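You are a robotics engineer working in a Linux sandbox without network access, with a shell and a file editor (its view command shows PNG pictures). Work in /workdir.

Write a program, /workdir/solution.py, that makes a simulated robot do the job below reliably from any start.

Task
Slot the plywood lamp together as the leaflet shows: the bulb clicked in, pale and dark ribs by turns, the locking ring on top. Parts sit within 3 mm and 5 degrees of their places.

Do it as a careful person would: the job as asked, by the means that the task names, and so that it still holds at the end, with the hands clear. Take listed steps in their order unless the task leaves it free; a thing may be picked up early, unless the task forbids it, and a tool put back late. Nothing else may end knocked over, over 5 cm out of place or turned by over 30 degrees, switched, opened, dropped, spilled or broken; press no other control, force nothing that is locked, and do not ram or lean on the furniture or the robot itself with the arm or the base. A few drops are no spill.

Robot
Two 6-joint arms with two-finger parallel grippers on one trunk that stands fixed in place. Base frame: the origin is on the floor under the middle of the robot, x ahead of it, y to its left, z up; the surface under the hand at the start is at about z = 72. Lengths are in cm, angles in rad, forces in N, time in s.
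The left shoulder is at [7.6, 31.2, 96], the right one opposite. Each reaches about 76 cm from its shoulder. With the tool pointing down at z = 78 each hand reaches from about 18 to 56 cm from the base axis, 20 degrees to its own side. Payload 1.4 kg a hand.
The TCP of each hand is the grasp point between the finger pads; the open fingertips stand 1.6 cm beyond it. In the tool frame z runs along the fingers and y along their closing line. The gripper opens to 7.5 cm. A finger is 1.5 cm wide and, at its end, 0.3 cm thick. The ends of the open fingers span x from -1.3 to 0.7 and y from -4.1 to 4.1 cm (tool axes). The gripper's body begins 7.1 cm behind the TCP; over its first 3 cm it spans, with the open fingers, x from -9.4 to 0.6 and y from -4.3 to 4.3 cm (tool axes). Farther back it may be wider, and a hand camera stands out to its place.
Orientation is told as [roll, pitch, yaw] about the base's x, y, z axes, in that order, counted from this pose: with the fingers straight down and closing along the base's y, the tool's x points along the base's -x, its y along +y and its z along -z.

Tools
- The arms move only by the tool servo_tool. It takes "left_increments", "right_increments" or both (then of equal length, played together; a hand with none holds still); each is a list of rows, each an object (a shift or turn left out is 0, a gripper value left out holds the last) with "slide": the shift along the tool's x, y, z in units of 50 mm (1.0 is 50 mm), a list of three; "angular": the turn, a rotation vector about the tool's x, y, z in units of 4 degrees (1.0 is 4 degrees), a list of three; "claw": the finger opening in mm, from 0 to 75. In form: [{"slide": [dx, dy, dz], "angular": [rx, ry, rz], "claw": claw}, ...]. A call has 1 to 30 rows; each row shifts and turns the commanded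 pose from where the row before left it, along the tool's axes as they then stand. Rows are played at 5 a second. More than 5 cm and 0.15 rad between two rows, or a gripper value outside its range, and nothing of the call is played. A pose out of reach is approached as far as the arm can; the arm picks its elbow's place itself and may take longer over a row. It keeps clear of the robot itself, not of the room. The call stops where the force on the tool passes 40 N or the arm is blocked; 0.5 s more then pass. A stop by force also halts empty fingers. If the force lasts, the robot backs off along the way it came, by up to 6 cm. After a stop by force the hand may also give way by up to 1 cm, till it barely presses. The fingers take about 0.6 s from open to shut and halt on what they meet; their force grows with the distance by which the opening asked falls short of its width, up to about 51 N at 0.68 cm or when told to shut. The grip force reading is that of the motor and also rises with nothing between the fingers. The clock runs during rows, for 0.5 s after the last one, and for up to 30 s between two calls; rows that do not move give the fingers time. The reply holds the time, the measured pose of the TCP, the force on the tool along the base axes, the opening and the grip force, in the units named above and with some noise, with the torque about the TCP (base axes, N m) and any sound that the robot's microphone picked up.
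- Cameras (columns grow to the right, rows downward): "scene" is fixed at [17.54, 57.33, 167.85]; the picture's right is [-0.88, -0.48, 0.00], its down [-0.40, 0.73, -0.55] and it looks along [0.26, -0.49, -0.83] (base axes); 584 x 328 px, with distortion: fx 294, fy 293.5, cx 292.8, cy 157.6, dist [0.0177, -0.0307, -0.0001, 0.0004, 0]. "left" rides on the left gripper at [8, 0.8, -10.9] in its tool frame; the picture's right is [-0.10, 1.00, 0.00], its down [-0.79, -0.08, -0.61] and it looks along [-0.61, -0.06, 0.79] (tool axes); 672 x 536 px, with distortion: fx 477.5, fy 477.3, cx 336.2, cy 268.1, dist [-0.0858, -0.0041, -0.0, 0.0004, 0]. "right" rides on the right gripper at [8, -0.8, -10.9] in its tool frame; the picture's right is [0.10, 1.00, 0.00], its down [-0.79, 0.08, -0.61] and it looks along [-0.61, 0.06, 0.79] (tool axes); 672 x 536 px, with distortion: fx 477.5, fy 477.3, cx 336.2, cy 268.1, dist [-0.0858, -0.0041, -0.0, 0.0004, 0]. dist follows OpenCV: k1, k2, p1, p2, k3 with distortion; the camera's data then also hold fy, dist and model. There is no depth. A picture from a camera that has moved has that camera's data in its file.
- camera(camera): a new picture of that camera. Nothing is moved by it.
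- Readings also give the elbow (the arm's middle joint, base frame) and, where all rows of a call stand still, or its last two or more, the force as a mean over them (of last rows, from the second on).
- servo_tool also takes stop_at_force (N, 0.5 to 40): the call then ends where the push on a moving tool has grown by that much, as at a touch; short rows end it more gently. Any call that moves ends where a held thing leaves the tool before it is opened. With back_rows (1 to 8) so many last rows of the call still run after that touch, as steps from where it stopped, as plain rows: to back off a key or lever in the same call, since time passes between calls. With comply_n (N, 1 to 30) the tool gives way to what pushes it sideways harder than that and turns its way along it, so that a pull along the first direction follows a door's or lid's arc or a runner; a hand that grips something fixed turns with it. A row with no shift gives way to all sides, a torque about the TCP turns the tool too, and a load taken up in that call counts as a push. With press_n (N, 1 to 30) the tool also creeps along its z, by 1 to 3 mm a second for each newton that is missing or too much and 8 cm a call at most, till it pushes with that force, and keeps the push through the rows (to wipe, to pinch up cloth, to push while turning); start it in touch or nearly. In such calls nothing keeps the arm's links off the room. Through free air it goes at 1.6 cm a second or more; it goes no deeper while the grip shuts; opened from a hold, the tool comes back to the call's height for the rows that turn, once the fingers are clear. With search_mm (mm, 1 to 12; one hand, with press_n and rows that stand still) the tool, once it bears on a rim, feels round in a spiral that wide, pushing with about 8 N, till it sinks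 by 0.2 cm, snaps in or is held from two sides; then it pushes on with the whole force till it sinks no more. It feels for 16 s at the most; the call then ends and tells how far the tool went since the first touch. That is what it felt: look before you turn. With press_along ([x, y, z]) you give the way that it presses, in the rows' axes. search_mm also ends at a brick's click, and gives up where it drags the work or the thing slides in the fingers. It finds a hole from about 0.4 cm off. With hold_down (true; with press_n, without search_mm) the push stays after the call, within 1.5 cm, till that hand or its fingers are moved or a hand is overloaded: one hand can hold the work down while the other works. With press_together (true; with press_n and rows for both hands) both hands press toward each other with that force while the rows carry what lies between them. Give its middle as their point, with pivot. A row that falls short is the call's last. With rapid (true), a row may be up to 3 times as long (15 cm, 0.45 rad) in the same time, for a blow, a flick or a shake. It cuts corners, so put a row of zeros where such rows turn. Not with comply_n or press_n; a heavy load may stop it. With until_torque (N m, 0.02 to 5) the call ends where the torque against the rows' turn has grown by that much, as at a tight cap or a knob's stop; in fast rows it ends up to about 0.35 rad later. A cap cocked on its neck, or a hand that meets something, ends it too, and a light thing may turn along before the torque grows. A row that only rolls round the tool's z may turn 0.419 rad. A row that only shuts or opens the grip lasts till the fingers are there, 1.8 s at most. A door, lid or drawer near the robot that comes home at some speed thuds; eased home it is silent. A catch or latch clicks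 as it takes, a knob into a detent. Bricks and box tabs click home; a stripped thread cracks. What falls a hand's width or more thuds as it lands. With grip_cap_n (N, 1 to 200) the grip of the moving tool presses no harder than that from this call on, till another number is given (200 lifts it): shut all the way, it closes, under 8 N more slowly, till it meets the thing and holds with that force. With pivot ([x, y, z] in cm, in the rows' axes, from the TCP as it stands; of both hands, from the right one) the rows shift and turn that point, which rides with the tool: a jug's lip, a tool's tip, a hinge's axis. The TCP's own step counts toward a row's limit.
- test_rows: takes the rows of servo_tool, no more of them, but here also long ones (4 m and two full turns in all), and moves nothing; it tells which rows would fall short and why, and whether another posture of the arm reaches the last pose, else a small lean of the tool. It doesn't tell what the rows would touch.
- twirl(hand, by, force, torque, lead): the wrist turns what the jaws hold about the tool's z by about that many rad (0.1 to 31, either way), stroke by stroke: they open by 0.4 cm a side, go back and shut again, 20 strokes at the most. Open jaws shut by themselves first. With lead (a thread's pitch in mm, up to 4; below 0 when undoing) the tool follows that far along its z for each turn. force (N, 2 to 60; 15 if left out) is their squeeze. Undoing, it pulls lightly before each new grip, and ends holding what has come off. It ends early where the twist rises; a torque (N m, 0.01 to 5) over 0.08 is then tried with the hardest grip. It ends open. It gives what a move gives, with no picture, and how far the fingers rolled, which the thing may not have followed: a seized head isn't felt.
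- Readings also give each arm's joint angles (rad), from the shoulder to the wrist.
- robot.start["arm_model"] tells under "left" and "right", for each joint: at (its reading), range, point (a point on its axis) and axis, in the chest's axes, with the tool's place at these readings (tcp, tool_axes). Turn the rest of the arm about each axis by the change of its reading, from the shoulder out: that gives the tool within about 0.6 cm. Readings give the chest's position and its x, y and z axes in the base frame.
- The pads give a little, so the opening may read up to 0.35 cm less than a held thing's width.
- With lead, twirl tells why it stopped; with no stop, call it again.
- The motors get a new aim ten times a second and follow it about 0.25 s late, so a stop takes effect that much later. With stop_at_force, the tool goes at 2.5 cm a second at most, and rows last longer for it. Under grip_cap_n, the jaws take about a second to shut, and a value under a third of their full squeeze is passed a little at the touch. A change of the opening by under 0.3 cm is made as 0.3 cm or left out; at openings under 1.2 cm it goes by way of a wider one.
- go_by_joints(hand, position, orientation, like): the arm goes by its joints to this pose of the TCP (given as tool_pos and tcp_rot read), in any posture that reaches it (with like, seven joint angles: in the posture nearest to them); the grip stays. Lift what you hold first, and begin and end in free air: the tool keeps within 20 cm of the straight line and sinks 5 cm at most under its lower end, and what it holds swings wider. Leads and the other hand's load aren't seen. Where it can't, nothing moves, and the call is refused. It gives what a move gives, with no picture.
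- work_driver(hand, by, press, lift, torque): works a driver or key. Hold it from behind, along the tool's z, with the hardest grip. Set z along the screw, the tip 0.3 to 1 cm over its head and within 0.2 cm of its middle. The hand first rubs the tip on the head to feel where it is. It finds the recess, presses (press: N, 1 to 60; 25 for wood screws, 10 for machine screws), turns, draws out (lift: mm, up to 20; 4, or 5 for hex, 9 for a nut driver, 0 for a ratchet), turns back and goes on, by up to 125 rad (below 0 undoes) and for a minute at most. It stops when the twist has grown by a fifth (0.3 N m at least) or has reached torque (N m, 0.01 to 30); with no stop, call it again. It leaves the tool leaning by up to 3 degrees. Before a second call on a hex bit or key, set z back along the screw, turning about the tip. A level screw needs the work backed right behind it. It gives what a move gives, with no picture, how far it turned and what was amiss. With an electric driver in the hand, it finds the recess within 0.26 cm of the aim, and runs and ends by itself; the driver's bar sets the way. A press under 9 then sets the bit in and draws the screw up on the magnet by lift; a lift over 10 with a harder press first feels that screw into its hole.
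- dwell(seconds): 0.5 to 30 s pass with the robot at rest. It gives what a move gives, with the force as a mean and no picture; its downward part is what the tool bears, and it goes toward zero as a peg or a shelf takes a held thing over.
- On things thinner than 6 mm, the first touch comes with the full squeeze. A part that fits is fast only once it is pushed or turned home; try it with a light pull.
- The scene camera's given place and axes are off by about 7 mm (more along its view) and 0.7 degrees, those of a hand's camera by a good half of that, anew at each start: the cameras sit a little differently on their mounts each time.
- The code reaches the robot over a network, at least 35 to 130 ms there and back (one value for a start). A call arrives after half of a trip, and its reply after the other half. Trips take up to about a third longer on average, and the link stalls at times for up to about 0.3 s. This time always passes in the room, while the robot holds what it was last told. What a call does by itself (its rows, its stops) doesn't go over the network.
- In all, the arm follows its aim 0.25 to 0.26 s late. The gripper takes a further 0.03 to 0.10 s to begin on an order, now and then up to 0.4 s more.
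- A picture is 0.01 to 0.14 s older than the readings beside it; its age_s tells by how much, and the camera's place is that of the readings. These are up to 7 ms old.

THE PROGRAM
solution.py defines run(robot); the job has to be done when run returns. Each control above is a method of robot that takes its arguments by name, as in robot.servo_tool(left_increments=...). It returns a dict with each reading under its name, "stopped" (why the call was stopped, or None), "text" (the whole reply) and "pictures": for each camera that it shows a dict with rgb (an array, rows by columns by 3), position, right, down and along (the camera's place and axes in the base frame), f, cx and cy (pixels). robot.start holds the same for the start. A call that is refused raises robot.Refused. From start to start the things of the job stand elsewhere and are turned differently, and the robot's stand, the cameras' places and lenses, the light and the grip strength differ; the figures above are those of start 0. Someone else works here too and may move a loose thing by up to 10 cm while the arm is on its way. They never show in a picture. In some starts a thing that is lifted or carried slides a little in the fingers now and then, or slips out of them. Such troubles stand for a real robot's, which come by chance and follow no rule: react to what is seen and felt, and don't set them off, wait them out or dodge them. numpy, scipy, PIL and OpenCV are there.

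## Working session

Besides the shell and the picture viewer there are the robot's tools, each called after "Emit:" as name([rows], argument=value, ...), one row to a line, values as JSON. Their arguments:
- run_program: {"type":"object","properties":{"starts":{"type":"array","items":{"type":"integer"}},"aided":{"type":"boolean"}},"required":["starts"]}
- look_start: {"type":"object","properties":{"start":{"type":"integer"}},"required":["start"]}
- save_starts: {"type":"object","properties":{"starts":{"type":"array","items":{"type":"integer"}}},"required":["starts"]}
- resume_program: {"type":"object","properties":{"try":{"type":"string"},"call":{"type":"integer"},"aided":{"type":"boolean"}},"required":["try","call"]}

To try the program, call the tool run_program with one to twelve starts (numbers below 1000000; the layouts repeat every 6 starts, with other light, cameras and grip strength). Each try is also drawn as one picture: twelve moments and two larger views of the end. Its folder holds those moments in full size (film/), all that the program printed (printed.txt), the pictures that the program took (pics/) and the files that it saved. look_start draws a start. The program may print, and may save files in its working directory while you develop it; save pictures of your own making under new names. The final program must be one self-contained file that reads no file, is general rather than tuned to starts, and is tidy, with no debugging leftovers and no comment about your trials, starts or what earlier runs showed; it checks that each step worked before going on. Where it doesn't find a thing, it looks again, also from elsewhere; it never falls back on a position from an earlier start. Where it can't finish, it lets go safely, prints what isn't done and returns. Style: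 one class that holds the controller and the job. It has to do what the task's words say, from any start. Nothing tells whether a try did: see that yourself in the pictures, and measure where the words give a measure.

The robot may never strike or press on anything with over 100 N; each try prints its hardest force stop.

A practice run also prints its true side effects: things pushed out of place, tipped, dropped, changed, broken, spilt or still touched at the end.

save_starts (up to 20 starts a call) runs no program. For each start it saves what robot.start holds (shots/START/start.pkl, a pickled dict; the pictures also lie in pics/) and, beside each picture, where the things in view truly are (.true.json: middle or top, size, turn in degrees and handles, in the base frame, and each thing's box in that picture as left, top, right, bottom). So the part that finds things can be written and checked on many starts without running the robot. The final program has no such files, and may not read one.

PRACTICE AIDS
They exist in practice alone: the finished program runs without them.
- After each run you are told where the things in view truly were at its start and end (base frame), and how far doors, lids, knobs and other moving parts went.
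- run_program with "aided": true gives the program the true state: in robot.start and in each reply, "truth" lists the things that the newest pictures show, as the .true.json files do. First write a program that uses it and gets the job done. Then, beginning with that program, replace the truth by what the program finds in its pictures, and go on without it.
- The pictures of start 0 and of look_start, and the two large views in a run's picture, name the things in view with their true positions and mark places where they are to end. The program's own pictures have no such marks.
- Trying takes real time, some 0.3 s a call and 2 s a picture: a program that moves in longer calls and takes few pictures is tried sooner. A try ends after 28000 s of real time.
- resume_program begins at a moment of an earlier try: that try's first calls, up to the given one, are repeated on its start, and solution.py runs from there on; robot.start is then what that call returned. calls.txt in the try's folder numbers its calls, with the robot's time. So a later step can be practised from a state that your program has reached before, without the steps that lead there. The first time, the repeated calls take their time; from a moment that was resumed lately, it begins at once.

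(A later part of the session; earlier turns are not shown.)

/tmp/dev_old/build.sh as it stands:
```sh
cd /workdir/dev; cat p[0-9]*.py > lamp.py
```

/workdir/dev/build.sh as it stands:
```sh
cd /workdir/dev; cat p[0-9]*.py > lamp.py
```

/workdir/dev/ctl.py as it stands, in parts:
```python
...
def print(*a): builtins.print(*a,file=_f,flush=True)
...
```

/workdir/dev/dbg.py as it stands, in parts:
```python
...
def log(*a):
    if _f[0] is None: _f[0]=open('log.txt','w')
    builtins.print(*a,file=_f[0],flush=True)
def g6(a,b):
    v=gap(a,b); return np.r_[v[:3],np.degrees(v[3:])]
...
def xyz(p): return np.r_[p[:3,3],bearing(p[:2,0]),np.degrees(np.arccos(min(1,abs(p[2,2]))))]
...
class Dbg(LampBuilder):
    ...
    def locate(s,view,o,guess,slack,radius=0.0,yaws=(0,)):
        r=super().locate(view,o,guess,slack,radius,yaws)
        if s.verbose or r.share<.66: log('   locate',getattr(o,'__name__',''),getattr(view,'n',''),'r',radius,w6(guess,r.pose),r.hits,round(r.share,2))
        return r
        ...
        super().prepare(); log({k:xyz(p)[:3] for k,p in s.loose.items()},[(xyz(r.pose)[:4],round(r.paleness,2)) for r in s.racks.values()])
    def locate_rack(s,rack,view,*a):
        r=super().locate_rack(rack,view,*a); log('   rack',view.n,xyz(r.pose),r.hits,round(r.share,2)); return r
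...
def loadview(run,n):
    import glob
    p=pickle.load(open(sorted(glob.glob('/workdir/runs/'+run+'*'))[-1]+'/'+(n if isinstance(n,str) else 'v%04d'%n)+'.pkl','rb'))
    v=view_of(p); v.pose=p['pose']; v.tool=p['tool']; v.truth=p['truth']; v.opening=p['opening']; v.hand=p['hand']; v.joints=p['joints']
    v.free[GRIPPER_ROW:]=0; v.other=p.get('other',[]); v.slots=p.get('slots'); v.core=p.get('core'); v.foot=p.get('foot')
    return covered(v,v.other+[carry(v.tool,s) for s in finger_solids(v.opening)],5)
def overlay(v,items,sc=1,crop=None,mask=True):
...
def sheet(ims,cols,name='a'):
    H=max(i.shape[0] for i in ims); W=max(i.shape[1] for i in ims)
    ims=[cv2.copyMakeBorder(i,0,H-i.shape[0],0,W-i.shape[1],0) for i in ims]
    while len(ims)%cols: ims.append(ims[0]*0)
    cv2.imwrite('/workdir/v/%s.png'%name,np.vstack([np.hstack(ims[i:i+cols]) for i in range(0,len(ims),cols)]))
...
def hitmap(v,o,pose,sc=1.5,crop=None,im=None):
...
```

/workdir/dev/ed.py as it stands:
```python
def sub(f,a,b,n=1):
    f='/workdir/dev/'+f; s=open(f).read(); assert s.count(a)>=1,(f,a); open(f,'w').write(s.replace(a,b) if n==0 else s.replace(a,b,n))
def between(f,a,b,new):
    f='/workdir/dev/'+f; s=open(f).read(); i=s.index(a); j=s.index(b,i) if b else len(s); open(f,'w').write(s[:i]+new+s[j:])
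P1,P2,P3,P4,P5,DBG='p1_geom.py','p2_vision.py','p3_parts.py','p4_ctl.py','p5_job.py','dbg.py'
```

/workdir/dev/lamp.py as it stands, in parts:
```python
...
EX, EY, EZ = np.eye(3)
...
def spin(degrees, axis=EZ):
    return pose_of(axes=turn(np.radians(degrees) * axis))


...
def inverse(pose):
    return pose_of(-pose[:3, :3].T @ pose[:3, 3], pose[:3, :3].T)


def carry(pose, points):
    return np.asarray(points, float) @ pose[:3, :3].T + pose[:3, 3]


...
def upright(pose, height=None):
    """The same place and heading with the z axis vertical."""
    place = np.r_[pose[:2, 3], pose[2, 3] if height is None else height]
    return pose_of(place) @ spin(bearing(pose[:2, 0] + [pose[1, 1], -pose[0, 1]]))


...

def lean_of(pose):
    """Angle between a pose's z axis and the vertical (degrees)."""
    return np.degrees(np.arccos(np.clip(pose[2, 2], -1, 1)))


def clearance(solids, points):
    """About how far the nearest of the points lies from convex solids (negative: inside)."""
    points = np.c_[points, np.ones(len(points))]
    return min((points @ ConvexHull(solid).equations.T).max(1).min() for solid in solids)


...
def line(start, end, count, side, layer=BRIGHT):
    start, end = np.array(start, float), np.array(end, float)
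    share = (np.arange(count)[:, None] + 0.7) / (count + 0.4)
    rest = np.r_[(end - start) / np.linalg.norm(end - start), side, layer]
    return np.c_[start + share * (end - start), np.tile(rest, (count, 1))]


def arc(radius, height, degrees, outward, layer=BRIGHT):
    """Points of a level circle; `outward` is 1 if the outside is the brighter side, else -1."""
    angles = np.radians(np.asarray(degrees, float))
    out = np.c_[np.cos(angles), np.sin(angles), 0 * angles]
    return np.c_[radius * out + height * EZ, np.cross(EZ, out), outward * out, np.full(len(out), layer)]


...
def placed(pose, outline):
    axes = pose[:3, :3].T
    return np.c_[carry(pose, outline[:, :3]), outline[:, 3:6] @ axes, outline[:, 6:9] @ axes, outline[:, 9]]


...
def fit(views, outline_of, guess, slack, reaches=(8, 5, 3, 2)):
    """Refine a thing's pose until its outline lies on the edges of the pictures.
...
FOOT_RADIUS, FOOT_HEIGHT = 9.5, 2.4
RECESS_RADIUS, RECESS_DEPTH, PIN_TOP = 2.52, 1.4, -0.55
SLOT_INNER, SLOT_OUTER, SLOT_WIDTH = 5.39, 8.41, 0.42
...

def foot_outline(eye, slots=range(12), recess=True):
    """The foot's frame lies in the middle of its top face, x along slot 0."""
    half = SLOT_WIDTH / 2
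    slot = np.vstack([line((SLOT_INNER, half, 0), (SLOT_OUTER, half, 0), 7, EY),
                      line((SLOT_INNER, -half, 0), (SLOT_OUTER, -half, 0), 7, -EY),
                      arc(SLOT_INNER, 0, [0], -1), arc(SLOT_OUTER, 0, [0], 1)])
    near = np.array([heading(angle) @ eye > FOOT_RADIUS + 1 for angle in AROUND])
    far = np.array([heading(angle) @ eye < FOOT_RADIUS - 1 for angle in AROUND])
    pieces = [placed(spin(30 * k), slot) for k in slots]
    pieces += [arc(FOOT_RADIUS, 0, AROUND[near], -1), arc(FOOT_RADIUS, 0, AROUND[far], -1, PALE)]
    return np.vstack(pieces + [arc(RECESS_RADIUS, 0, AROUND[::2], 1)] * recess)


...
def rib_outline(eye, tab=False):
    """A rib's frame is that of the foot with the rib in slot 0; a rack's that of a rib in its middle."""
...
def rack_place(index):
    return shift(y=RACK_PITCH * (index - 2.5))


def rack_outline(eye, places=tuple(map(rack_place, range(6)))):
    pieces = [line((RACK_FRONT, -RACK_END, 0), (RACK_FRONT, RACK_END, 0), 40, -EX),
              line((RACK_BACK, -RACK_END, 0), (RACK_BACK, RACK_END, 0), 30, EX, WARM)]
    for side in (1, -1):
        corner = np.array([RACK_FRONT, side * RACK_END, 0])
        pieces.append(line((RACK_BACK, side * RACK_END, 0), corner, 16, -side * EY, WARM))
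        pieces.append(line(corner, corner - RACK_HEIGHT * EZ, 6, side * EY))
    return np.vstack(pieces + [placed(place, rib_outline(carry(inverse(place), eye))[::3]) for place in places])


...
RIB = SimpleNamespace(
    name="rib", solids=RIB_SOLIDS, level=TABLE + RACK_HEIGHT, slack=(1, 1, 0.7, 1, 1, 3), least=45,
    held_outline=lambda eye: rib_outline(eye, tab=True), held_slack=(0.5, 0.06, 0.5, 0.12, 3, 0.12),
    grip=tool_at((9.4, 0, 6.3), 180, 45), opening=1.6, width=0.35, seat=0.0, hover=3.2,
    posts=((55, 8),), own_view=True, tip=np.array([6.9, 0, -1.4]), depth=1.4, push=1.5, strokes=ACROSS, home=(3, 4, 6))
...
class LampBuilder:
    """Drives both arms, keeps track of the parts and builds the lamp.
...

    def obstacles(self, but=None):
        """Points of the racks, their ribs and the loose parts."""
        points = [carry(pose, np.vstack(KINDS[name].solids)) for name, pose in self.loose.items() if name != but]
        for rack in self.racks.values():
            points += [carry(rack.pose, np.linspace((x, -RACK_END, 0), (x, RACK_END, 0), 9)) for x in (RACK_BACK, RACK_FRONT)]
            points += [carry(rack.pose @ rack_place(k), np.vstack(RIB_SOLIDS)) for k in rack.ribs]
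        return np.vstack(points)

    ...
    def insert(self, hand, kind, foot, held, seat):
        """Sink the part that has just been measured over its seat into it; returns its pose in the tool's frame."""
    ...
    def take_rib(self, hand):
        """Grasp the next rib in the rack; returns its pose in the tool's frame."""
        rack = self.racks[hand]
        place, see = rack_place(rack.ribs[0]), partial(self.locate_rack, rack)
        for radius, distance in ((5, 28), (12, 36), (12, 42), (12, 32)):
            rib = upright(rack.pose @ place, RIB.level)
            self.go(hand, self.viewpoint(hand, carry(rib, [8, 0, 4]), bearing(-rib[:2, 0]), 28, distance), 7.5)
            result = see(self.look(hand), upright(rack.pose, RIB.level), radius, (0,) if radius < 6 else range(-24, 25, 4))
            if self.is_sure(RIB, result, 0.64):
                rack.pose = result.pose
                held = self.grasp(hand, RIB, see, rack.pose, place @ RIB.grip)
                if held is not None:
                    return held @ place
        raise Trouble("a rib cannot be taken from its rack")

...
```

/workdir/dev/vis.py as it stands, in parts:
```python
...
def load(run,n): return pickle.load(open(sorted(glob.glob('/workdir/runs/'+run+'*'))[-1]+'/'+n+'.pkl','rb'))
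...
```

```bash
cd /workdir && python3 dev/rep.py 025 | cut -c1-170 | grep -vE "^  rib [0-9]+ +4[0-9] g o s T m 3 sl 0.[0-4]"; for s in 10 12; do sed -n '/===== bulb/,/TROUBLE/p' runs/025_start$s/log.txt | sed '/TROUBLE/q' | grep -v "^    >" | tail -14| cut -c1-170; done
```

```text
025_start10
          None g  s  m 0   
  findin  35 g  s  m 0   
  bulb 3  None g o s T m 2 sl 0.2 sh 0.95 z 1.13   TROUBLE
  bulb 4  None g  s  m 0    TROUBLE SWEEP
  bulb 4  None g  s  m 0    TROUBLE SWEEP
  bulb 4  None g  s  m 0    TROUBLE SWEEP
  bulb 5  None g  s  m 0    TROUBLE SWEEP
025_start11
          None g  s  m 0   
  findin  35 g  s  m 0   
  bulb 3  46 g o s T m 2 sl 0.3 sh 0.95 z 0.92  [ 0.01 0. 0.03 0.3 -0.01 -0. ]
  tube 4  39 g o s T m 2 sl 0.2 sh 0.81 z 17.42  [ 0.01 -0.1 -0.11 -0.42 -0.2 -0. ]
  wheel   35 g o s T m 3 sl 0.2 sh 0.99 z 15.25 -0.2 0.0 0.2 0.0 [-0.09 0.09 0.03 -0.02 -0.01 0.04]
  rib 3   50 g o s T m 3 sl 0.2 sh 0.68 z -0.00 0.1 -0.1 -0.6 
  rib 5   50 g o s T m 3 sl 0.2 sh 0.68 z -0.00 0.1 0.1 0.7 
  rib 9   46 g o s T m 4 sl 0.1 sh 0.63 z -0.06 -0.5 -0.5 -1.7 -0.4 
  rib 12  None g o s  m 2 sl 1.3 sh 0.47 z 2.00 -0.2 -3.2  TROUBLE
  rib 12  None g o s  m 8 sl 0.5 sh 0.66 z 0.24 -0.1 -0.2 -0.2 -0.2 -0.2 -0.2 -0.1 -0.2  TROUBLE
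  rib 12  None g  s  m 0    TROUBLE
  rib 12  None g  s  m 0    TROUBLE
  rib 12  None g  s  m 0    TROUBLE
025_start12
          None g  s  m 0   
  findin  35 g  s  m 0   
  bulb 4  None g o s T m 2 sl 0.1 sh 0.95 z 1.29   TROUBLE
  bulb 4  None g  s  m 0    TROUBLE SWEEP
  bulb 4  None g  s  m 0    TROUBLE SWEEP
  bulb 5  None g  s  m 0    TROUBLE SWEEP
  bulb 5  None g  s  m 0    TROUBLE SWEEP
025_start7
          None g  s  m 0   
  findin  35 g  s  m 0   
  bulb 3  42 g o s T m 2 sl 0.2 sh 0.97 z 1.37  [-0.03 0.05 0.12 0.15 -0.03 -0. ]
  tube 4  69 g o s FT m 3 sl 1.7 sh 0.76 z 16.46  [ 0.05 -0.05 -0.12 -0.15 -0.06 0. ]
  wheel   34 g o s T m 3 sl 0.3 sh 0.99 z 15.25 -0.4 -0.1 0.3 0.4 [-0.01 0.14 0.01 -0.04 -0.03 0.4 ]
  rib 1   54 g o s T m 3 sl 0.2 sh 0.70 z 0.01 0.4 2.7 4.5 3.3 0.1 
  rib 8   43 g o s T m 3 sl 0.5 sh 0.67 z -0.06 0.0 -0.8 0.7 
  rib 12  58 g o s T m 4 sl 0.2 sh 0.67 z -0.09 -0.8 -0.8 -1.9 -4.7 -1.6 -3.2 -0.1 
  ring 9  31 g o s  m 2 sl 0.2 sh 0.97 z 19.51  [ 0.04 -0.02 -0.05 0.54 -0.16 0. ]
025_start8
          None g  s  m 0   
  findin  35 g  s  m 0   
  bulb 3  41 g o s T m 2 sl 0.1 sh 0.98 z 1.04  [ 0. -0.11 -0.09 0.28 0.43 0. ]
  tube 3  82 g o s FFT m 4 sl 0.2 sh 0.83 z 16.97  [ 0.03 -0.04 -0.09 -0.45 -0.35 0. ]
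  wheel   35 g o s T m 3 sl 0.2 sh 0.99 z 15.21 0.2 -0.1 -0.1 -0.2 [-0. 0.02 0.01 -0.01 -0.01 -0.18]
  rib 6   41 g o s T m 3 sl 1.6 sh 0.68 z 0.04 1.1 0.7 -1.2 
  rib 7   43 g o s T m 3 sl 2.0 sh 0.54 z -1.89 -1.1 -0.9 -0.0 
  ring 9  31 g o s  m 2 sl 0.4 sh 0.97 z 19.35  [ 0.26 0.15 -0.19 0.18 1.09 -0. ]
025_start9
          None g  s  m 0   
  findin  35 g  s  m 0   
  bulb 4  None g o s TTTTTTTTT m 11 sl 1.1 sh 0.56 z 0.35   TROUBLE
  bulb 4  None g o s T m 2 sl 0.2 sh 0.92 z 0.87   TROUBLE
  bulb 5  None g  s  m 0    TROUBLE SWEEP
  bulb 5  None g  s  m 0    TROUBLE SWEEP
  bulb 5  None g  s  m 0    TROUBLE SWEEP
===== bulb 38.828284025
  grasp bulb 50 yaw 45 [-0.04  0.07 -0.02 -0.06  0.21  0.18] 2.69
   measure bulb 54 [-0.12 -0.03  0.12 -0.14  1.4  -0.  ] 57 0.95 in foot [ 0.15 -0.06  2.84  0.16  1.49 -0.05] 
   measure bulb 59 [-0.04 -0.04  0.06 -0.74  0.97 -0.  ] 58 0.98 in foot [-0.03  0.02  1.13 -0.62  0.72 -0.07] 
   seek bulb True
  74  r at [42.84 -4.63 75.63] lag [ 3.02  1.74  5.11  3.6  -6.5  -0.02] F [-2.6, -2.4, 17.6] w 2.69  ['heard: snap']
  slide to [44.  -5.  74.4]
   locate outline 78 r 0.0 [ 0.06  0.23 -0.16 -0.29  0.13  0.  ] 3 0.25
   locate outline 80 r 0.0 [-0.13  0.16 -0.17 -0.15 -0.25 -0.  ] 7 0.44
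   locate outline 82 r 0.0 [-0.07 -0.08 -0.01  0.08 -0.06  0.  ] 6 0.46
TROUBLE 82 the bulb is not in its place
   measure bulb 59 [ 0.01  0.01  0.04 -0.82  0.26 -0.  ] 57 0.95 in foot [ 0.11  0.06  1.29 -0.47 -0.04 -0.2 ] 
   seek bulb True
  66  r at [43.13 -4.18 75.82] lag [ 2.33  1.78  4.12  3.61 -4.75  0.06] F [1.4, 2.2, 14.6] w 2.69  ['heard: snap']
  slide to [44.  -2.  74.4]
  68  r at [43.2  -3.51 76.1 ] lag [-1.87 -3.9  -0.58 -6.69  5.19 -0.6 ] F [-3.8, -7.6, 0.5] w 2.69  
  69  r at [43.5  -3.   76.11] lag [-2.21 -4.06 -0.8  -7.96  6.27 -0.86] F [-2.8, -6.5, 0.2] w 2.69  
  70  r at [43.82 -2.4  76.15] lag [-2.04 -4.03 -0.95 -8.02  5.46 -0.67] F [-3.7, -9.2, 0.6] w 2.69  
  71  r at [43.73 -2.7  75.81] lag [ 2.11  1.51  4.33  3.21 -4.63 -0.03] F [-0.5, -1.0, 14.8] w 2.69  
  72  r at [43.68 -2.76 75.62] lag [ 3.92  2.87  7.23  5.89 -7.74 -0.11] F [-0.7, -2.3, 24.7] w 2.69  
  73  r at [43.92 -2.78 76.09] lag [ 0.23  0.09  0.59  0.27 -0.64 -0.21] F [3.6, 1.3, 2.1] w 2.69  
   locate outline 76 r 0.0 [0. 0. 0. 0. 0. 0.] 0 0.0
   locate outline 78 r 0.0 [ 0.05  0.09 -0.07 -0.11  0.17  0.  ] 7 0.54
   locate outline 80 r 0.0 [-0.15  0.   -0.11  0.03 -0.16 -0.  ] 3 0.25
TROUBLE 80 the bulb is not in its place
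```

```bash
cd /workdir && sed -n '/===== bulb/,$p' runs/025_start9/log.txt | sed '/SWEEP/q' | grep -E "measure|seek|TROUBLE|snap|grasp|before" | cut -c1-170; sed -n '/===== rib 12/,$p' runs/025_start11/log.txt | grep -v "^    >" | head -60 | cut -c1-190
```

```text
  grasp bulb 50 yaw 21 [-0.04 -0.01  0.09 -0.11 -0.1  -0.14] 2.66
   measure bulb 54 [ 0.23  0.16 -0.77 -1.97  5.26  0.01] 34 0.56 in foot [ 0.3  -0.35  2.03 -2.16  5.19 -0.91] 
   measure bulb 59 [ 0.05  0.03 -0.09 -0.26  1.29 -0.  ] 35 0.56 in foot [ 0.24  0.06  1.28 -0.31  0.46  0.25] 
    > 62 before [-0.07  0.03  0.96  0.16  0.29  0.05] [0.6, 0.0, -0.2]
   seek bulb True
   measure bulb 73 [ 0.54  0.31 -0.74  1.26 -2.17  0.02] 43 0.66 in foot [ 0.2   0.4  -0.9   1.45 -1.33 -0.01] 
    > 76 before [ 0.12  0.01  1.43  0.07 -0.06 -0.02] [-0.5, -1.2, -0.8]
   seek bulb True
   measure bulb 88 [-0.26 -0.23  0.25 -2.49  5.2  -0.02] 38 0.6 in foot [-0.26  0.01  0.68 -2.85  5.29  0.06] 
    > 91 before [ 0.01  0.06  1.3   0.27 -0.08  0.15] [0.1, 0.9, -0.4]
   seek bulb True
   measure bulb 102 [-0.09 -0.03  0.07 -1.09  1.11  0.  ] 42 0.67 in foot [-0.13 -0.26  0.35 -0.8   1.39  0.13] 
    > 105 before [-0.07  0.06  1.29  0.09  0.1   0.05] [-0.3, -0.1, -0.8]
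   seek bulb True
   measure bulb 116 [-0.18 -0.06  0.22 -0.64  0.7   0.  ] 40 0.65 in foot [-0.13 -0.05  0.54 -0.78  0.74  0.25] 
    > 119 before [ 0.13  0.12  1.29  0.22 -0.35 -0.05] [3.1, 1.8, -0.4]
   seek bulb True
   measure bulb 139 [-0.15 -0.07  0.17  0.42  0.24 -0.  ] 36 0.58 in foot [-0.47 -0.11  0.37  1.05  0.71 -0.02] 
    > 142 before [ 0.    0.04  1.07 -0.14 -0.11 -0.22] [0.1, 0.1, 0.1]
   seek bulb True
   measure bulb 153 [ 0.68  0.35 -0.72  0.67 -1.63 -0.03] 41 0.63 in foot [ 0.38  0.37 -0.88  0.1  -0.97 -0.06] 
    > 156 before [ 0.23 -0.02  1.37  0.17 -0.27  0.08] [1.0, 0.6, -0.8]
   seek bulb True
   measure bulb 168 [-0.02 -0.02 -0.05 -0.51  1.21 -0.  ] 38 0.58 in foot [-0.12 -0.23  0.35 -0.29  1.56  0.22] 
    > 171 before [ 0.19 -0.03  1.37  0.15 -0.16 -0.07] [-0.3, 0.4, 0.5]
   seek bulb True
   measure bulb 182 [-0.34 -0.19  0.41 -0.58  0.2   0.  ] 39 0.61 in foot [-0.42 -0.02  0.57 -0.91  0.71  0.1 ] 
    > 185 before [ 0.16 -0.01  1.22 -0.07  0.   -0.05] [0.0, 0.3, 0.0]
   seek bulb True
   measure bulb 196 [-0.29 -0.12  0.35  0.01 -0.03 -0.  ] 37 0.6 in foot [-0.63 -0.09  0.35 -0.03  0.59  0.18] 
TROUBLE 196 the bulb does not go into its place
  grasp bulb 216 yaw 21 [-0.01 -0.02 -0.09 -0.16 -0.1  -0.  ] 2.66
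   measure bulb 220 [-0.12 -0.07  0.13 -0.67  0.58 -0.  ] 46 0.92 in foot [ 0.17 -0.61  3.06 -0.57  0.4  -1.19] 
   measure bulb 225 [-0.04  0.    0.04  0.25  0.18 -0.  ] 46 0.94 in foot [-0.14  0.13  0.87  0.33  0.35  0.18] 
    > 228 before [-0.03 -0.02  1.04 -0.07 -0.13 -0.22] [3.4, 1.7, -0.4]
   seek bulb True
  233  r at [40.45 -5.16 75.78] lag [ 3.17  2.13  4.9   4.01 -5.96 -0.24] F [0.2, 0.7, 18.3] w 2.66  ['heard: snap']
TROUBLE 249 the bulb is not in its place
===== rib 12 89.968161192
   rack 645 [  56.32  -33.8    73.89 -178.2     1.43] 134 0.81
   locate  647 r 0.0 [-0.42  0.03  0.18  0.46  0.81  0.43] 68 0.65
   rack 647 [  56.34  -33.48   73.99 -177.79    1.28] 68 0.65
   locate  652 r 1.0 [ 0.42  0.03 -0.11 -0.15 -0.92  0.03] 61 0.64
   rack 652 [  57.39  -33.51   73.68 -178.35    2.66] 69 0.71
  grasp rib 655 yaw 1 [ 0.29  0.11  0.06 -0.11  0.31  0.16] 0.31
   measure rib 659 [ 1.29 -0.08  0.14 -0.17 -6.87 -0.06] 70 0.53 in foot [ 5.53  0.04  2.94  1.64 -9.56  0.03] ('TRUE', [34.6, -7.8, 85.2], -153.0, 10)
   wheel 659 [ 0.05 -0.24 15.28  0.27  0.27 -0.2 ] 70 0.89 
   locate <lambda> 661 r 1.2 [ 0.33 -0.22  0.01  0.19 -0.08 -0.3 ] 81 0.58
   measure rib 662 [ 0.   -0.01 -0.16 -0.08  0.39  0.14] 57 0.47 in foot [ 4.67  0.16  2.    3.34 -3.    1.38] ('TRUE', [34.4, -7.8, 84.5], -150.0, 5)
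   wheel 662 [-0.56 -0.14 15.45  0.03 -1.76 -3.18] 73 0.91 
   locate <lambda> 664 r 1.2 [ 0.23 -0.15  0.03  0.06 -0.22 -0.31] 72 0.52
   locate <lambda> 664 r 12 [ 0.23 -0.15  0.03  0.06 -0.22 -0.31] 72 0.52
TROUBLE 665 the lamp's foot is not to be seen
  foot [ 44.65  -3.01  74.4  -33.54]
===== rib 12 100.759377249
   rack 673 [  55.53  -33.61   74.03 -177.44    0.4 ] 165 0.99
   rack 675 [  55.34  -33.24   74.1  -176.74    0.41] 101 0.95
   rack 680 [  55.5   -33.25   74.02 -176.79    0.25] 88 0.95
  grasp rib 683 yaw 3 [ 0.18 -0.01  0.    0.03 -0.06  0.01] 0.34
   measure rib 687 [-0.06  0.02 -0.54  0.03 -4.12  0.02] 99 0.67 in foot [  6.26   0.32   0.63   1.99 -10.54   0.36] ('TRUE', [34.2, -8.3, 83.1], -152.0, 11)
   wheel 687 [ 0.08 -0.1  15.24  0.33  0.16 -0.12] 70 0.89 
   measure rib 690 [ 0.04 -0.01  0.03 -0.05 -0.05 -0.01] 82 0.66 in foot [ 6.22  0.21  0.39  2.   -6.89  0.35] ('TRUE', [33.7, -8.5, 82.9], -152.0, 7)
   wheel 690 [ 0.08 -0.11 15.26  0.32  0.12 -0.21] 69 0.87 
   measure rib 693 [ 0.02  0.   -0.02  0.   -0.11  0.  ] 77 0.66 in foot [ 6.22  0.2   0.39  1.95 -6.76  0.43] ('TRUE', [33.6, -8.4, 82.9], -152.0, 7)
   wheel 693 [ 0.09 -0.12 15.27  0.28  0.14 -0.19] 69 0.87 
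   measure rib 696 [-0.    0.    0.01 -0.    0.01 -0.  ] 79 0.66 in foot [ 6.22  0.19  0.38  2.22 -6.82  0.55] ('TRUE', [33.6, -8.4, 82.8], -152.0, 7)
   wheel 696 [ 0.09 -0.12 15.27  0.28  0.15 -0.2 ] 69 0.87 
   measure rib 699 [-0.06  0.    0.02 -0.01  0.05 -0.  ] 84 0.68 in foot [ 6.2   0.13  0.38  1.07 -6.7   0.55] ('TRUE', [33.7, -8.5, 82.9], -152.0, 7)
   wheel 699 [ 0.09 -0.11 15.25  0.32  0.22 -0.2 ] 69 0.87 
   measure rib 702 [ 0.06  0.02 -0.03 -0.01 -0.19  0.03] 76 0.66 in foot [ 6.21  0.15  0.35  2.62 -6.78  0.47] ('TRUE', [33.6, -8.3, 82.8], -152.0, 7)
   wheel 702 [ 0.09 -0.12 15.26  0.3   0.17 -0.2 ] 69 0.87 
   measure rib 705 [-0.01 -0.01  0.06  0.04  0.1  -0.05] 87 0.69 in foot [ 6.2   0.12  0.31  1.06 -6.7   0.54] ('TRUE', [33.7, -8.5, 82.8], -152.0, 7)
   wheel 705 [ 0.08 -0.11 15.25  0.32  0.16 -0.15] 69 0.87 
   measure rib 708 [-0.05 -0.01 -0.05 -0.03  0.02  0.  ] 87 0.66 in foot [ 6.18  0.16  0.24  2.62 -6.83  0.54] ('TRUE', [33.6, -8.3, 82.7], -152.0, 7)
   wheel 708 [ 0.08 -0.12 15.24  0.35  0.14 -0.16] 70 0.89 
TROUBLE 709 a rib does not go into the wheel's notch
  foot [ 44.57  -2.88  74.4  -33.53]
===== rib 12 108.888694029
   locate  717 r 5 [-3.92  1.94 -0.15 -0.42 -0.08  0.32] 26 0.16
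   locate  717 r 0.0 [-0.14 -0.02  0.07 -0.75 -0.09 -0.14] 26 0.16
   rack 717 [  51.47  -31.69   73.91 -177.27    1.18] 26 0.16
   locate  719 r 12 [-8.71  0.23 -0.16 -0.52  0.03  3.26] 15 0.12
   locate  719 r 0.0 [ 0.67 -0.02 -0.02 -0.07  0.07 -0.29] 16 0.12
   rack 719 [  47.48  -33.41   73.82 -174.47    0.6 ] 16 0.12
   locate  721 r 12 [-11.8    0.72  -0.28  -0.38  -0.     6.96] 18 0.16
   locate  721 r 0.0 [ 0.32 -0.17 -0.06  0.36  0.11 -1.32] 17 0.15
   rack 721 [  44.05  -33.06   73.66 -171.8     0.09] 17 0.15
   locate  723 r 12 [-8.38 -0.03 -0.   -0.18  0.09  0.57] 23 0.17
   locate  723 r 0.0 [0.64 0.17 0.02 0.09 0.07 0.74] 15 0.11
   rack 723 [  47.79  -33.47   74.02 -176.13    0.19] 15 0.11
TROUBLE 723 a rib cannot be taken from its rack
  foot [ 44.57  -2.88  74.4  -33.53]
===== rib 12 111.477052068
   locate  725 r 5 [-4.38  2.23 -0.1  -0.03 -0.01  0.88] 26 0.16
   locate  725 r 0.0 [-0.14 -0.03  0.1  -0.57 -0.03 -0.14] 25 0.15
   rack 725 [  51.01  -31.41   74.01 -176.7     0.6 ] 25 0.15
   locate  727 r 12 [-7.67 -0.65 -0.21  0.57  0.04 -3.44] 18 0.13
   locate  727 r 0.0 [ 0.74  0.26  0.01 -0.07  0.06  1.16] 15 0.1
```

```bash
cd /workdir && cat > /tmp/a.py <<E
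import sys,glob; sys.path.insert(0,'/workdir/dev')
from dbg import *
ims=[]
for n in (645,652,658,659,686,687):
    v=loadview('025_start11',n); print(n,v.hand,xyz(v.tool),[(x['centre'],x['yaw'],x['tilt']) for x in v.truth if x['name']=='dark rib'][-1:],[(x['centre'],x['yaw'],x['tilt']) for x in v.truth if 'block' in x['name']])
    ims.append(overlay(v,[],mask=False,sc=.8))
sheet(ims,3)
E
python3 /tmp/a.py; grep -E "^ +[0-9]+ +[lr] at" runs/025_start11/log.txt | tail -5 | cut -c1-250;  sed -n '/===== rib 11/,/===== rib 12/p' runs/025_start11/log.txt | grep -v "^    >" | cut -c1-170 | tail -9
```

```text
645 right [  30.8   -42.16   94.74 -179.09   28.12] [([49.6, -42.7, 82.0], -178.0, 2)] []
652 right [  47.31  -42.96   80.17 -179.28   45.48] [([49.6, -42.7, 82.0], -178.0, 2)] []
658 right [  32.67   -8.9    82.54 -152.19   42.2 ] [([34.6, -7.8, 85.2], -153.0, 10)] []
659 left [ 33.52  11.32  98.01 124.92  25.02] [([34.6, -7.8, 85.2], -153.0, 10)] []
686 right [  31.52   -9.82   81.66 -151.75   39.01] [([34.2, -8.3, 83.1], -152.0, 11)] []
687 left [ 33.52  11.32  98.01 124.91  25.02] [([34.2, -8.3, 83.1], -152.0, 11)] []
  71  r at [43.32 -0.51 75.88] lag [-3.81 -2.86 -1.01 -6.28  8.72  0.28] F [-6.9, -6.3, -0.7] w 2.69  
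  72  r at [43.52 -0.17 75.9 ] lag [-3.73 -3.32 -1.26 -7.3   8.79  0.14] F [-5.3, -5.0, -0.8] w 2.69  
  73  r at [43.31 -0.25 75.56] lag [ 2.07  1.79  4.69  4.05 -4.31 -0.12] F [-1.0, -2.2, 12.4] w 2.69  
  74  r at [43.12 -0.32 75.25] lag [ 3.8   3.24  7.61  6.68 -7.82 -0.08] F [1.5, 0.9, 24.0] w 2.69  
  75  r at [43.4  -0.2  75.82] lag [ 0.3   0.16  0.85  0.7  -0.51 -0.07] F [1.0, 0.0, 3.3] w 2.69  
   measure rib 623 [-0.02  0.01 -0.08  0.03  0.06  0.02] 86 0.7 in foot [ 0.11  0.07  2.3   0.79  0.11 -0.08] ('TRUE', [38.2, -6.6, 84.9], -152.0, 1)
   wheel 623 [ 0.08 -0.15 15.21  0.23  0.56 -0.04] 73 0.8 
   seek rib True
   measure rib 634 [-0.01  0.    0.11 -0.03 -0.01 -0.01] 55 0.71 in foot [ 0.01  0.01 -0.03  0.54  0.04 -0.04] ('TRUE', [38.3, -6.5, 82.5], -152.0, 1)
  swing 5 calls from [ 44.6   -3.29  74.4  -93.09] target [ 44.   -2.5  74.4 -32. ] got [ 44.44  -2.81  74.4  -33.24]
   wheel 640 [-0.15 -0.09 15.24  0.38 -0.29 -0.18] 49 0.89 
  foot [ 44.54  -2.95  74.4  -33.47]
MARK rib11 call 642
===== rib 12 89.968161192
```

View /workdir/v/a.png

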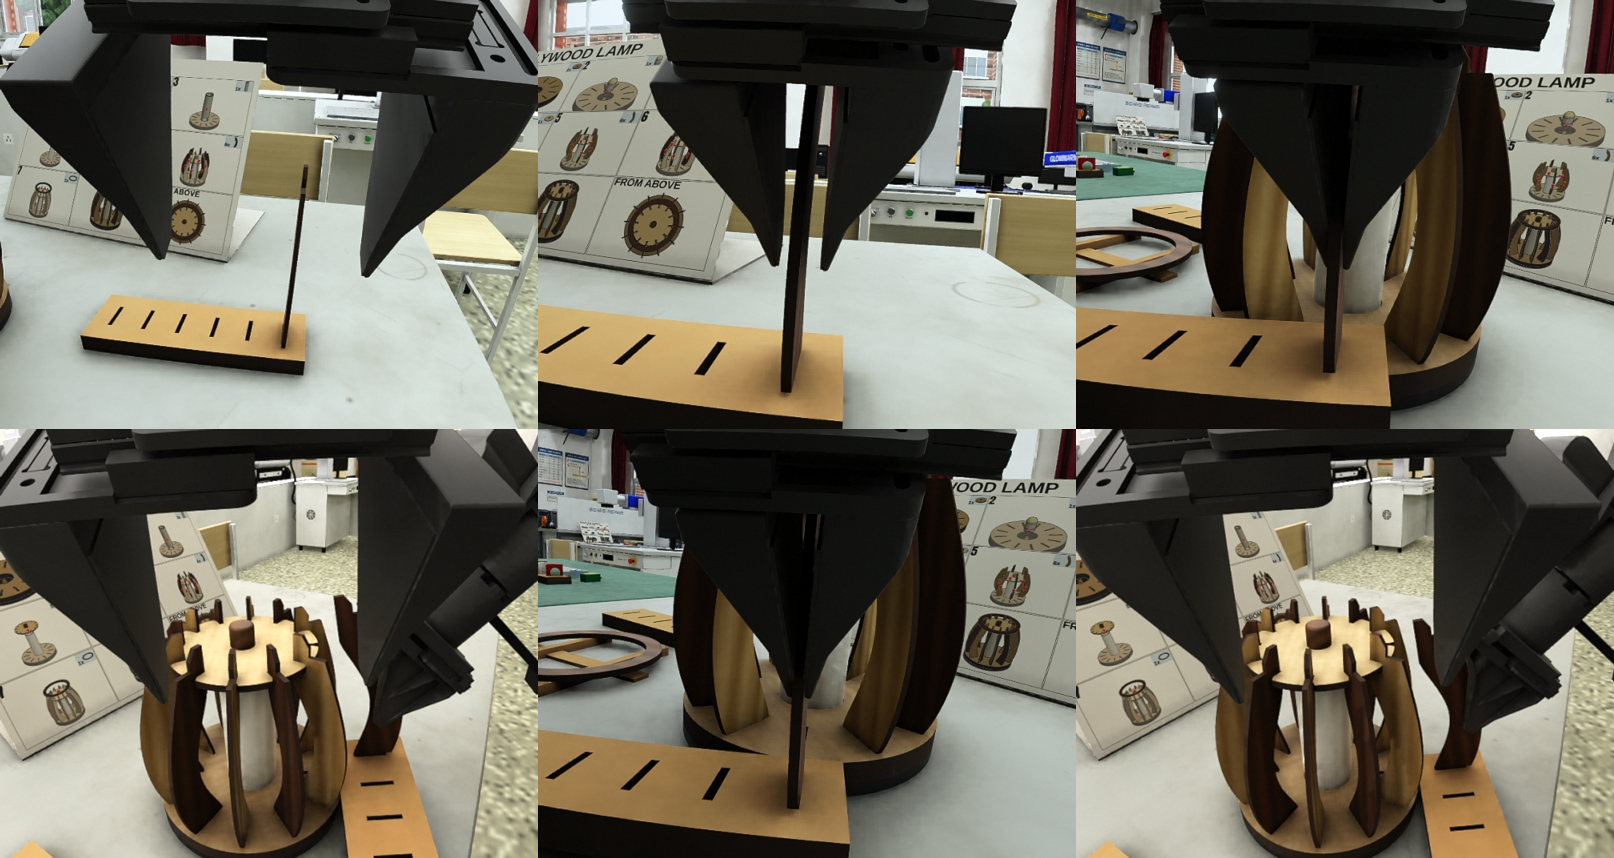

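```bash
cd /workdir/dev
python3 - <<'E'
from ed import *
between(P3,"def foot_outline","    near = np","""def slot_outline():
    half = SLOT_WIDTH / 2
    return np.vstack([line((SLOT_INNER, half, 0), (SLOT_OUTER, half, 0), 7, EY),
                      line((SLOT_INNER, -half, 0), (SLOT_OUTER, -half, 0), 7, -EY),
                      arc(SLOT_INNER, 0, [0], -1), arc(SLOT_OUTER, 0, [0], 1)])


def foot_outline(eye, slots=range(12), recess=True):
    \"\"\"The foot's frame lies in the middle of its top face, x along slot 0.\"\"\"
    slot = slot_outline()
""")
sub(P3,"def rack_outline(eye, places=tuple(map(rack_place, range(6)))):\n",'''def rack_outline(eye, ribs=None):
    """`ribs` gives the pose of the rib in each slot that holds one; by default all stand upright."""
    ribs = {k: rack_place(k) for k in range(6)} if ribs is None else ribs
''')
sub(P3,"    return np.vstack(pieces + [placed(place, rib_outline(carry(inverse(place), eye))[::3]) for place in places])",
'''    pieces += [placed(rack_place(k), slot_outline()) for k in range(6) if k not in ribs]
    return np.vstack(pieces + [placed(pose, rib_outline(carry(inverse(pose), eye))[::3]) for pose in ribs.values()])''')
between(P5,"    def locate_rack","    def obstacles",'''    def locate_rack(self, indices, view, guess, radius, yaws=(0,)):
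        """Fit a rack to a view, each of its ribs upright or leaning in its slot."""
        ribs = {k: rack_place(k) for k in indices}
        outline = partial(rack_outline, ribs=ribs)
        pose = self.locate(view, outline, guess, RIB.slack, radius, yaws).pose
        for k in ribs:
            fits = [fit([view], rib_outline, pose @ ribs[k] @ spin(lean, EX), (0.03, 0.05, 0.03, 0.7, 0.1, 0.1), (5, 3, 2))
                    for lean in (0, 2.4, -2.4)]
            ribs[k] = inverse(pose) @ max(fits, key=lambda result: result.hits).pose
        return self.locate(view, outline, pose, RIB.slack)

''')
sub(P5,"partial(self.locate_rack, rack)","partial(self.locate_rack, rack.ribs)")
sub(P3,"RECESS_RADIUS, RECESS_DEPTH, PIN_TOP = 2.52, 1.4, -0.55","RECESS_RADIUS, RECESS_DEPTH = 2.52, 1.4")
between(P1,"def lean_of","def clearance","")
E
sh build.sh; cd ..; cat > /tmp/a.py <<E
import sys,glob,re; sys.path.insert(0,'/workdir/dev')
from dbg import *
ims=[]
for run,st,h in (('025_start11','rib11','right'),('025_start11','rib5','left'),('025_start7','rib5','left'),('025_start8','rib5','left'),('025_start8','rib11','right')):
    c=LampBuilder.__new__(LampBuilder); c.__dict__.update(pickle.load(open('/workdir/runs/'+run+'/'+st+'.state','rb')))
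    rack=c.racks[h]; pose=rack.pose; L=open('/workdir/runs/'+run+'/log.txt').read()
    old=[(int(a),b) for a,b in re.findall(r'rack (\d+) (.*)',L) if int(a)>c.calls][:3]
    for n,b in old:
        v=loadview(run,n); r=c.locate_rack(rack.ribs,v,pose,1.5)
        pose=r.pose; p=pose@rack_place(rack.ribs[0]); print(run,n,carry(p,[7.75,0,0]),g6(upright(p),p)[3:5],xyz(pose),r.hits,round(r.share,2),'old',b)
        if n==old[-1][0] and len(ims)<4: ims.append(cv2.rotate(hitmap(v,partial(rack_outline,ribs={rack.ribs[0]:rack_place(rack.ribs[0])}),pose,1),cv2.ROTATE_180)[150:])
sheet(ims,2)
E
python3 /tmp/a.py
```

```text
025_start11 645 [ 48.66 -42.99  73.8 ] [-0.46  0.4 ] [  56.26  -33.86   73.93 -179.07    0.61] 229 0.93 old [  56.32  -33.8    73.89 -178.2     1.43] 134 0.81
025_start11 647 [ 48.66 -42.72  73.97] [0.03 0.14] [  56.3   -33.64   73.98 -179.34    0.14] 147 0.92 old [  56.34  -33.48   73.99 -177.79    1.28] 68 0.65
025_start11 652 [ 48.68 -42.68  73.99] [0.06 0.11] [  56.32  -33.59   74.   -179.3     0.13] 132 0.94 old [  57.39  -33.51   73.68 -178.35    2.66] 69 0.71
025_start11 384 [53.71 35.07 73.73] [-1.35  0.28] [ 61.39  26.01  73.56 179.57   1.38] 229 0.93 old [ 61.35  26.03  73.59 179.6    1.39] 155 0.93
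025_start11 386 [53.85 34.69 73.82] [-1.32 -0.08] [ 61.55  25.65  73.6  179.68   1.32] 158 0.91 old [ 61.08  25.62  73.79 179.45   1.49] 101 0.95
025_start11 391 [53.89 34.58 73.85] [-1.3  -0.14] [ 61.58  25.54  73.63 179.65   1.3 ] 134 0.93 old [ 61.16  25.48  73.78 179.37   1.48] 95 1.0
025_start7 417 [54.04 28.96 74.04] [-0.76  0.73] [  64.51   23.35   74.02 -158.91    1.05] 238 0.97 old [  64.47   23.34   74.06 -158.87    1.03] 165 0.99
025_start7 419 [54.   28.87 73.81] [-0.91  0.32] [  64.49   23.31   73.71 -158.66    0.96] 162 0.87 old [  63.88   22.98   73.98 -159.      1.  ] 103 0.88
025_start7 424 [53.97 28.8  73.73] [-0.92  0.2 ] [  64.47   23.24   73.61 -158.65    0.94] 147 0.91 old [  64.11   23.03   73.76 -158.91    0.83] 97 0.94
025_start8 411 [53.12 30.43 74.39] [-2.71 -0.18] [  63.35   24.42   73.94 -161.21    2.71] 196 0.8 old [  63.38   24.35   73.97 -161.35    2.57] 131 0.79
025_start8 413 [53.58 30.54 73.76] [-1.25  0.07] [  63.68   24.3    73.58 -162.42    1.25] 144 0.89 old [  62.16   23.62   74.27 -162.37    3.16] 82 0.92
025_start8 418 [53.64 30.47 73.75] [-1.14 -0.04] [  63.71   24.17   73.56 -162.78    1.15] 144 0.93 old [  62.25   23.59   74.14 -162.7     3.42] 82 0.9
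025_start8 665 [ 54.76 -45.97  73.8 ] [ 0.67 -0.12] [  59.78  -35.2    73.68 -164.25    0.68] 223 0.97 old [  59.75  -35.21   73.71 -164.27    0.67] 166 1.0
025_start8 667 [ 54.86 -45.69  73.85] [ 0.62 -0.27] [  59.87  -34.93   73.72 -164.2     0.67] 173 0.95 old [  59.46  -35.     73.89 -163.99    1.07] 115 0.99
025_start8 672 [ 54.91 -45.67  73.9 ] [ 0.62 -0.3 ] [  59.91  -34.9    73.76 -164.19    0.69] 143 0.95 old [  59.63  -34.94   73.86 -164.02    0.95] 98 0.99
```

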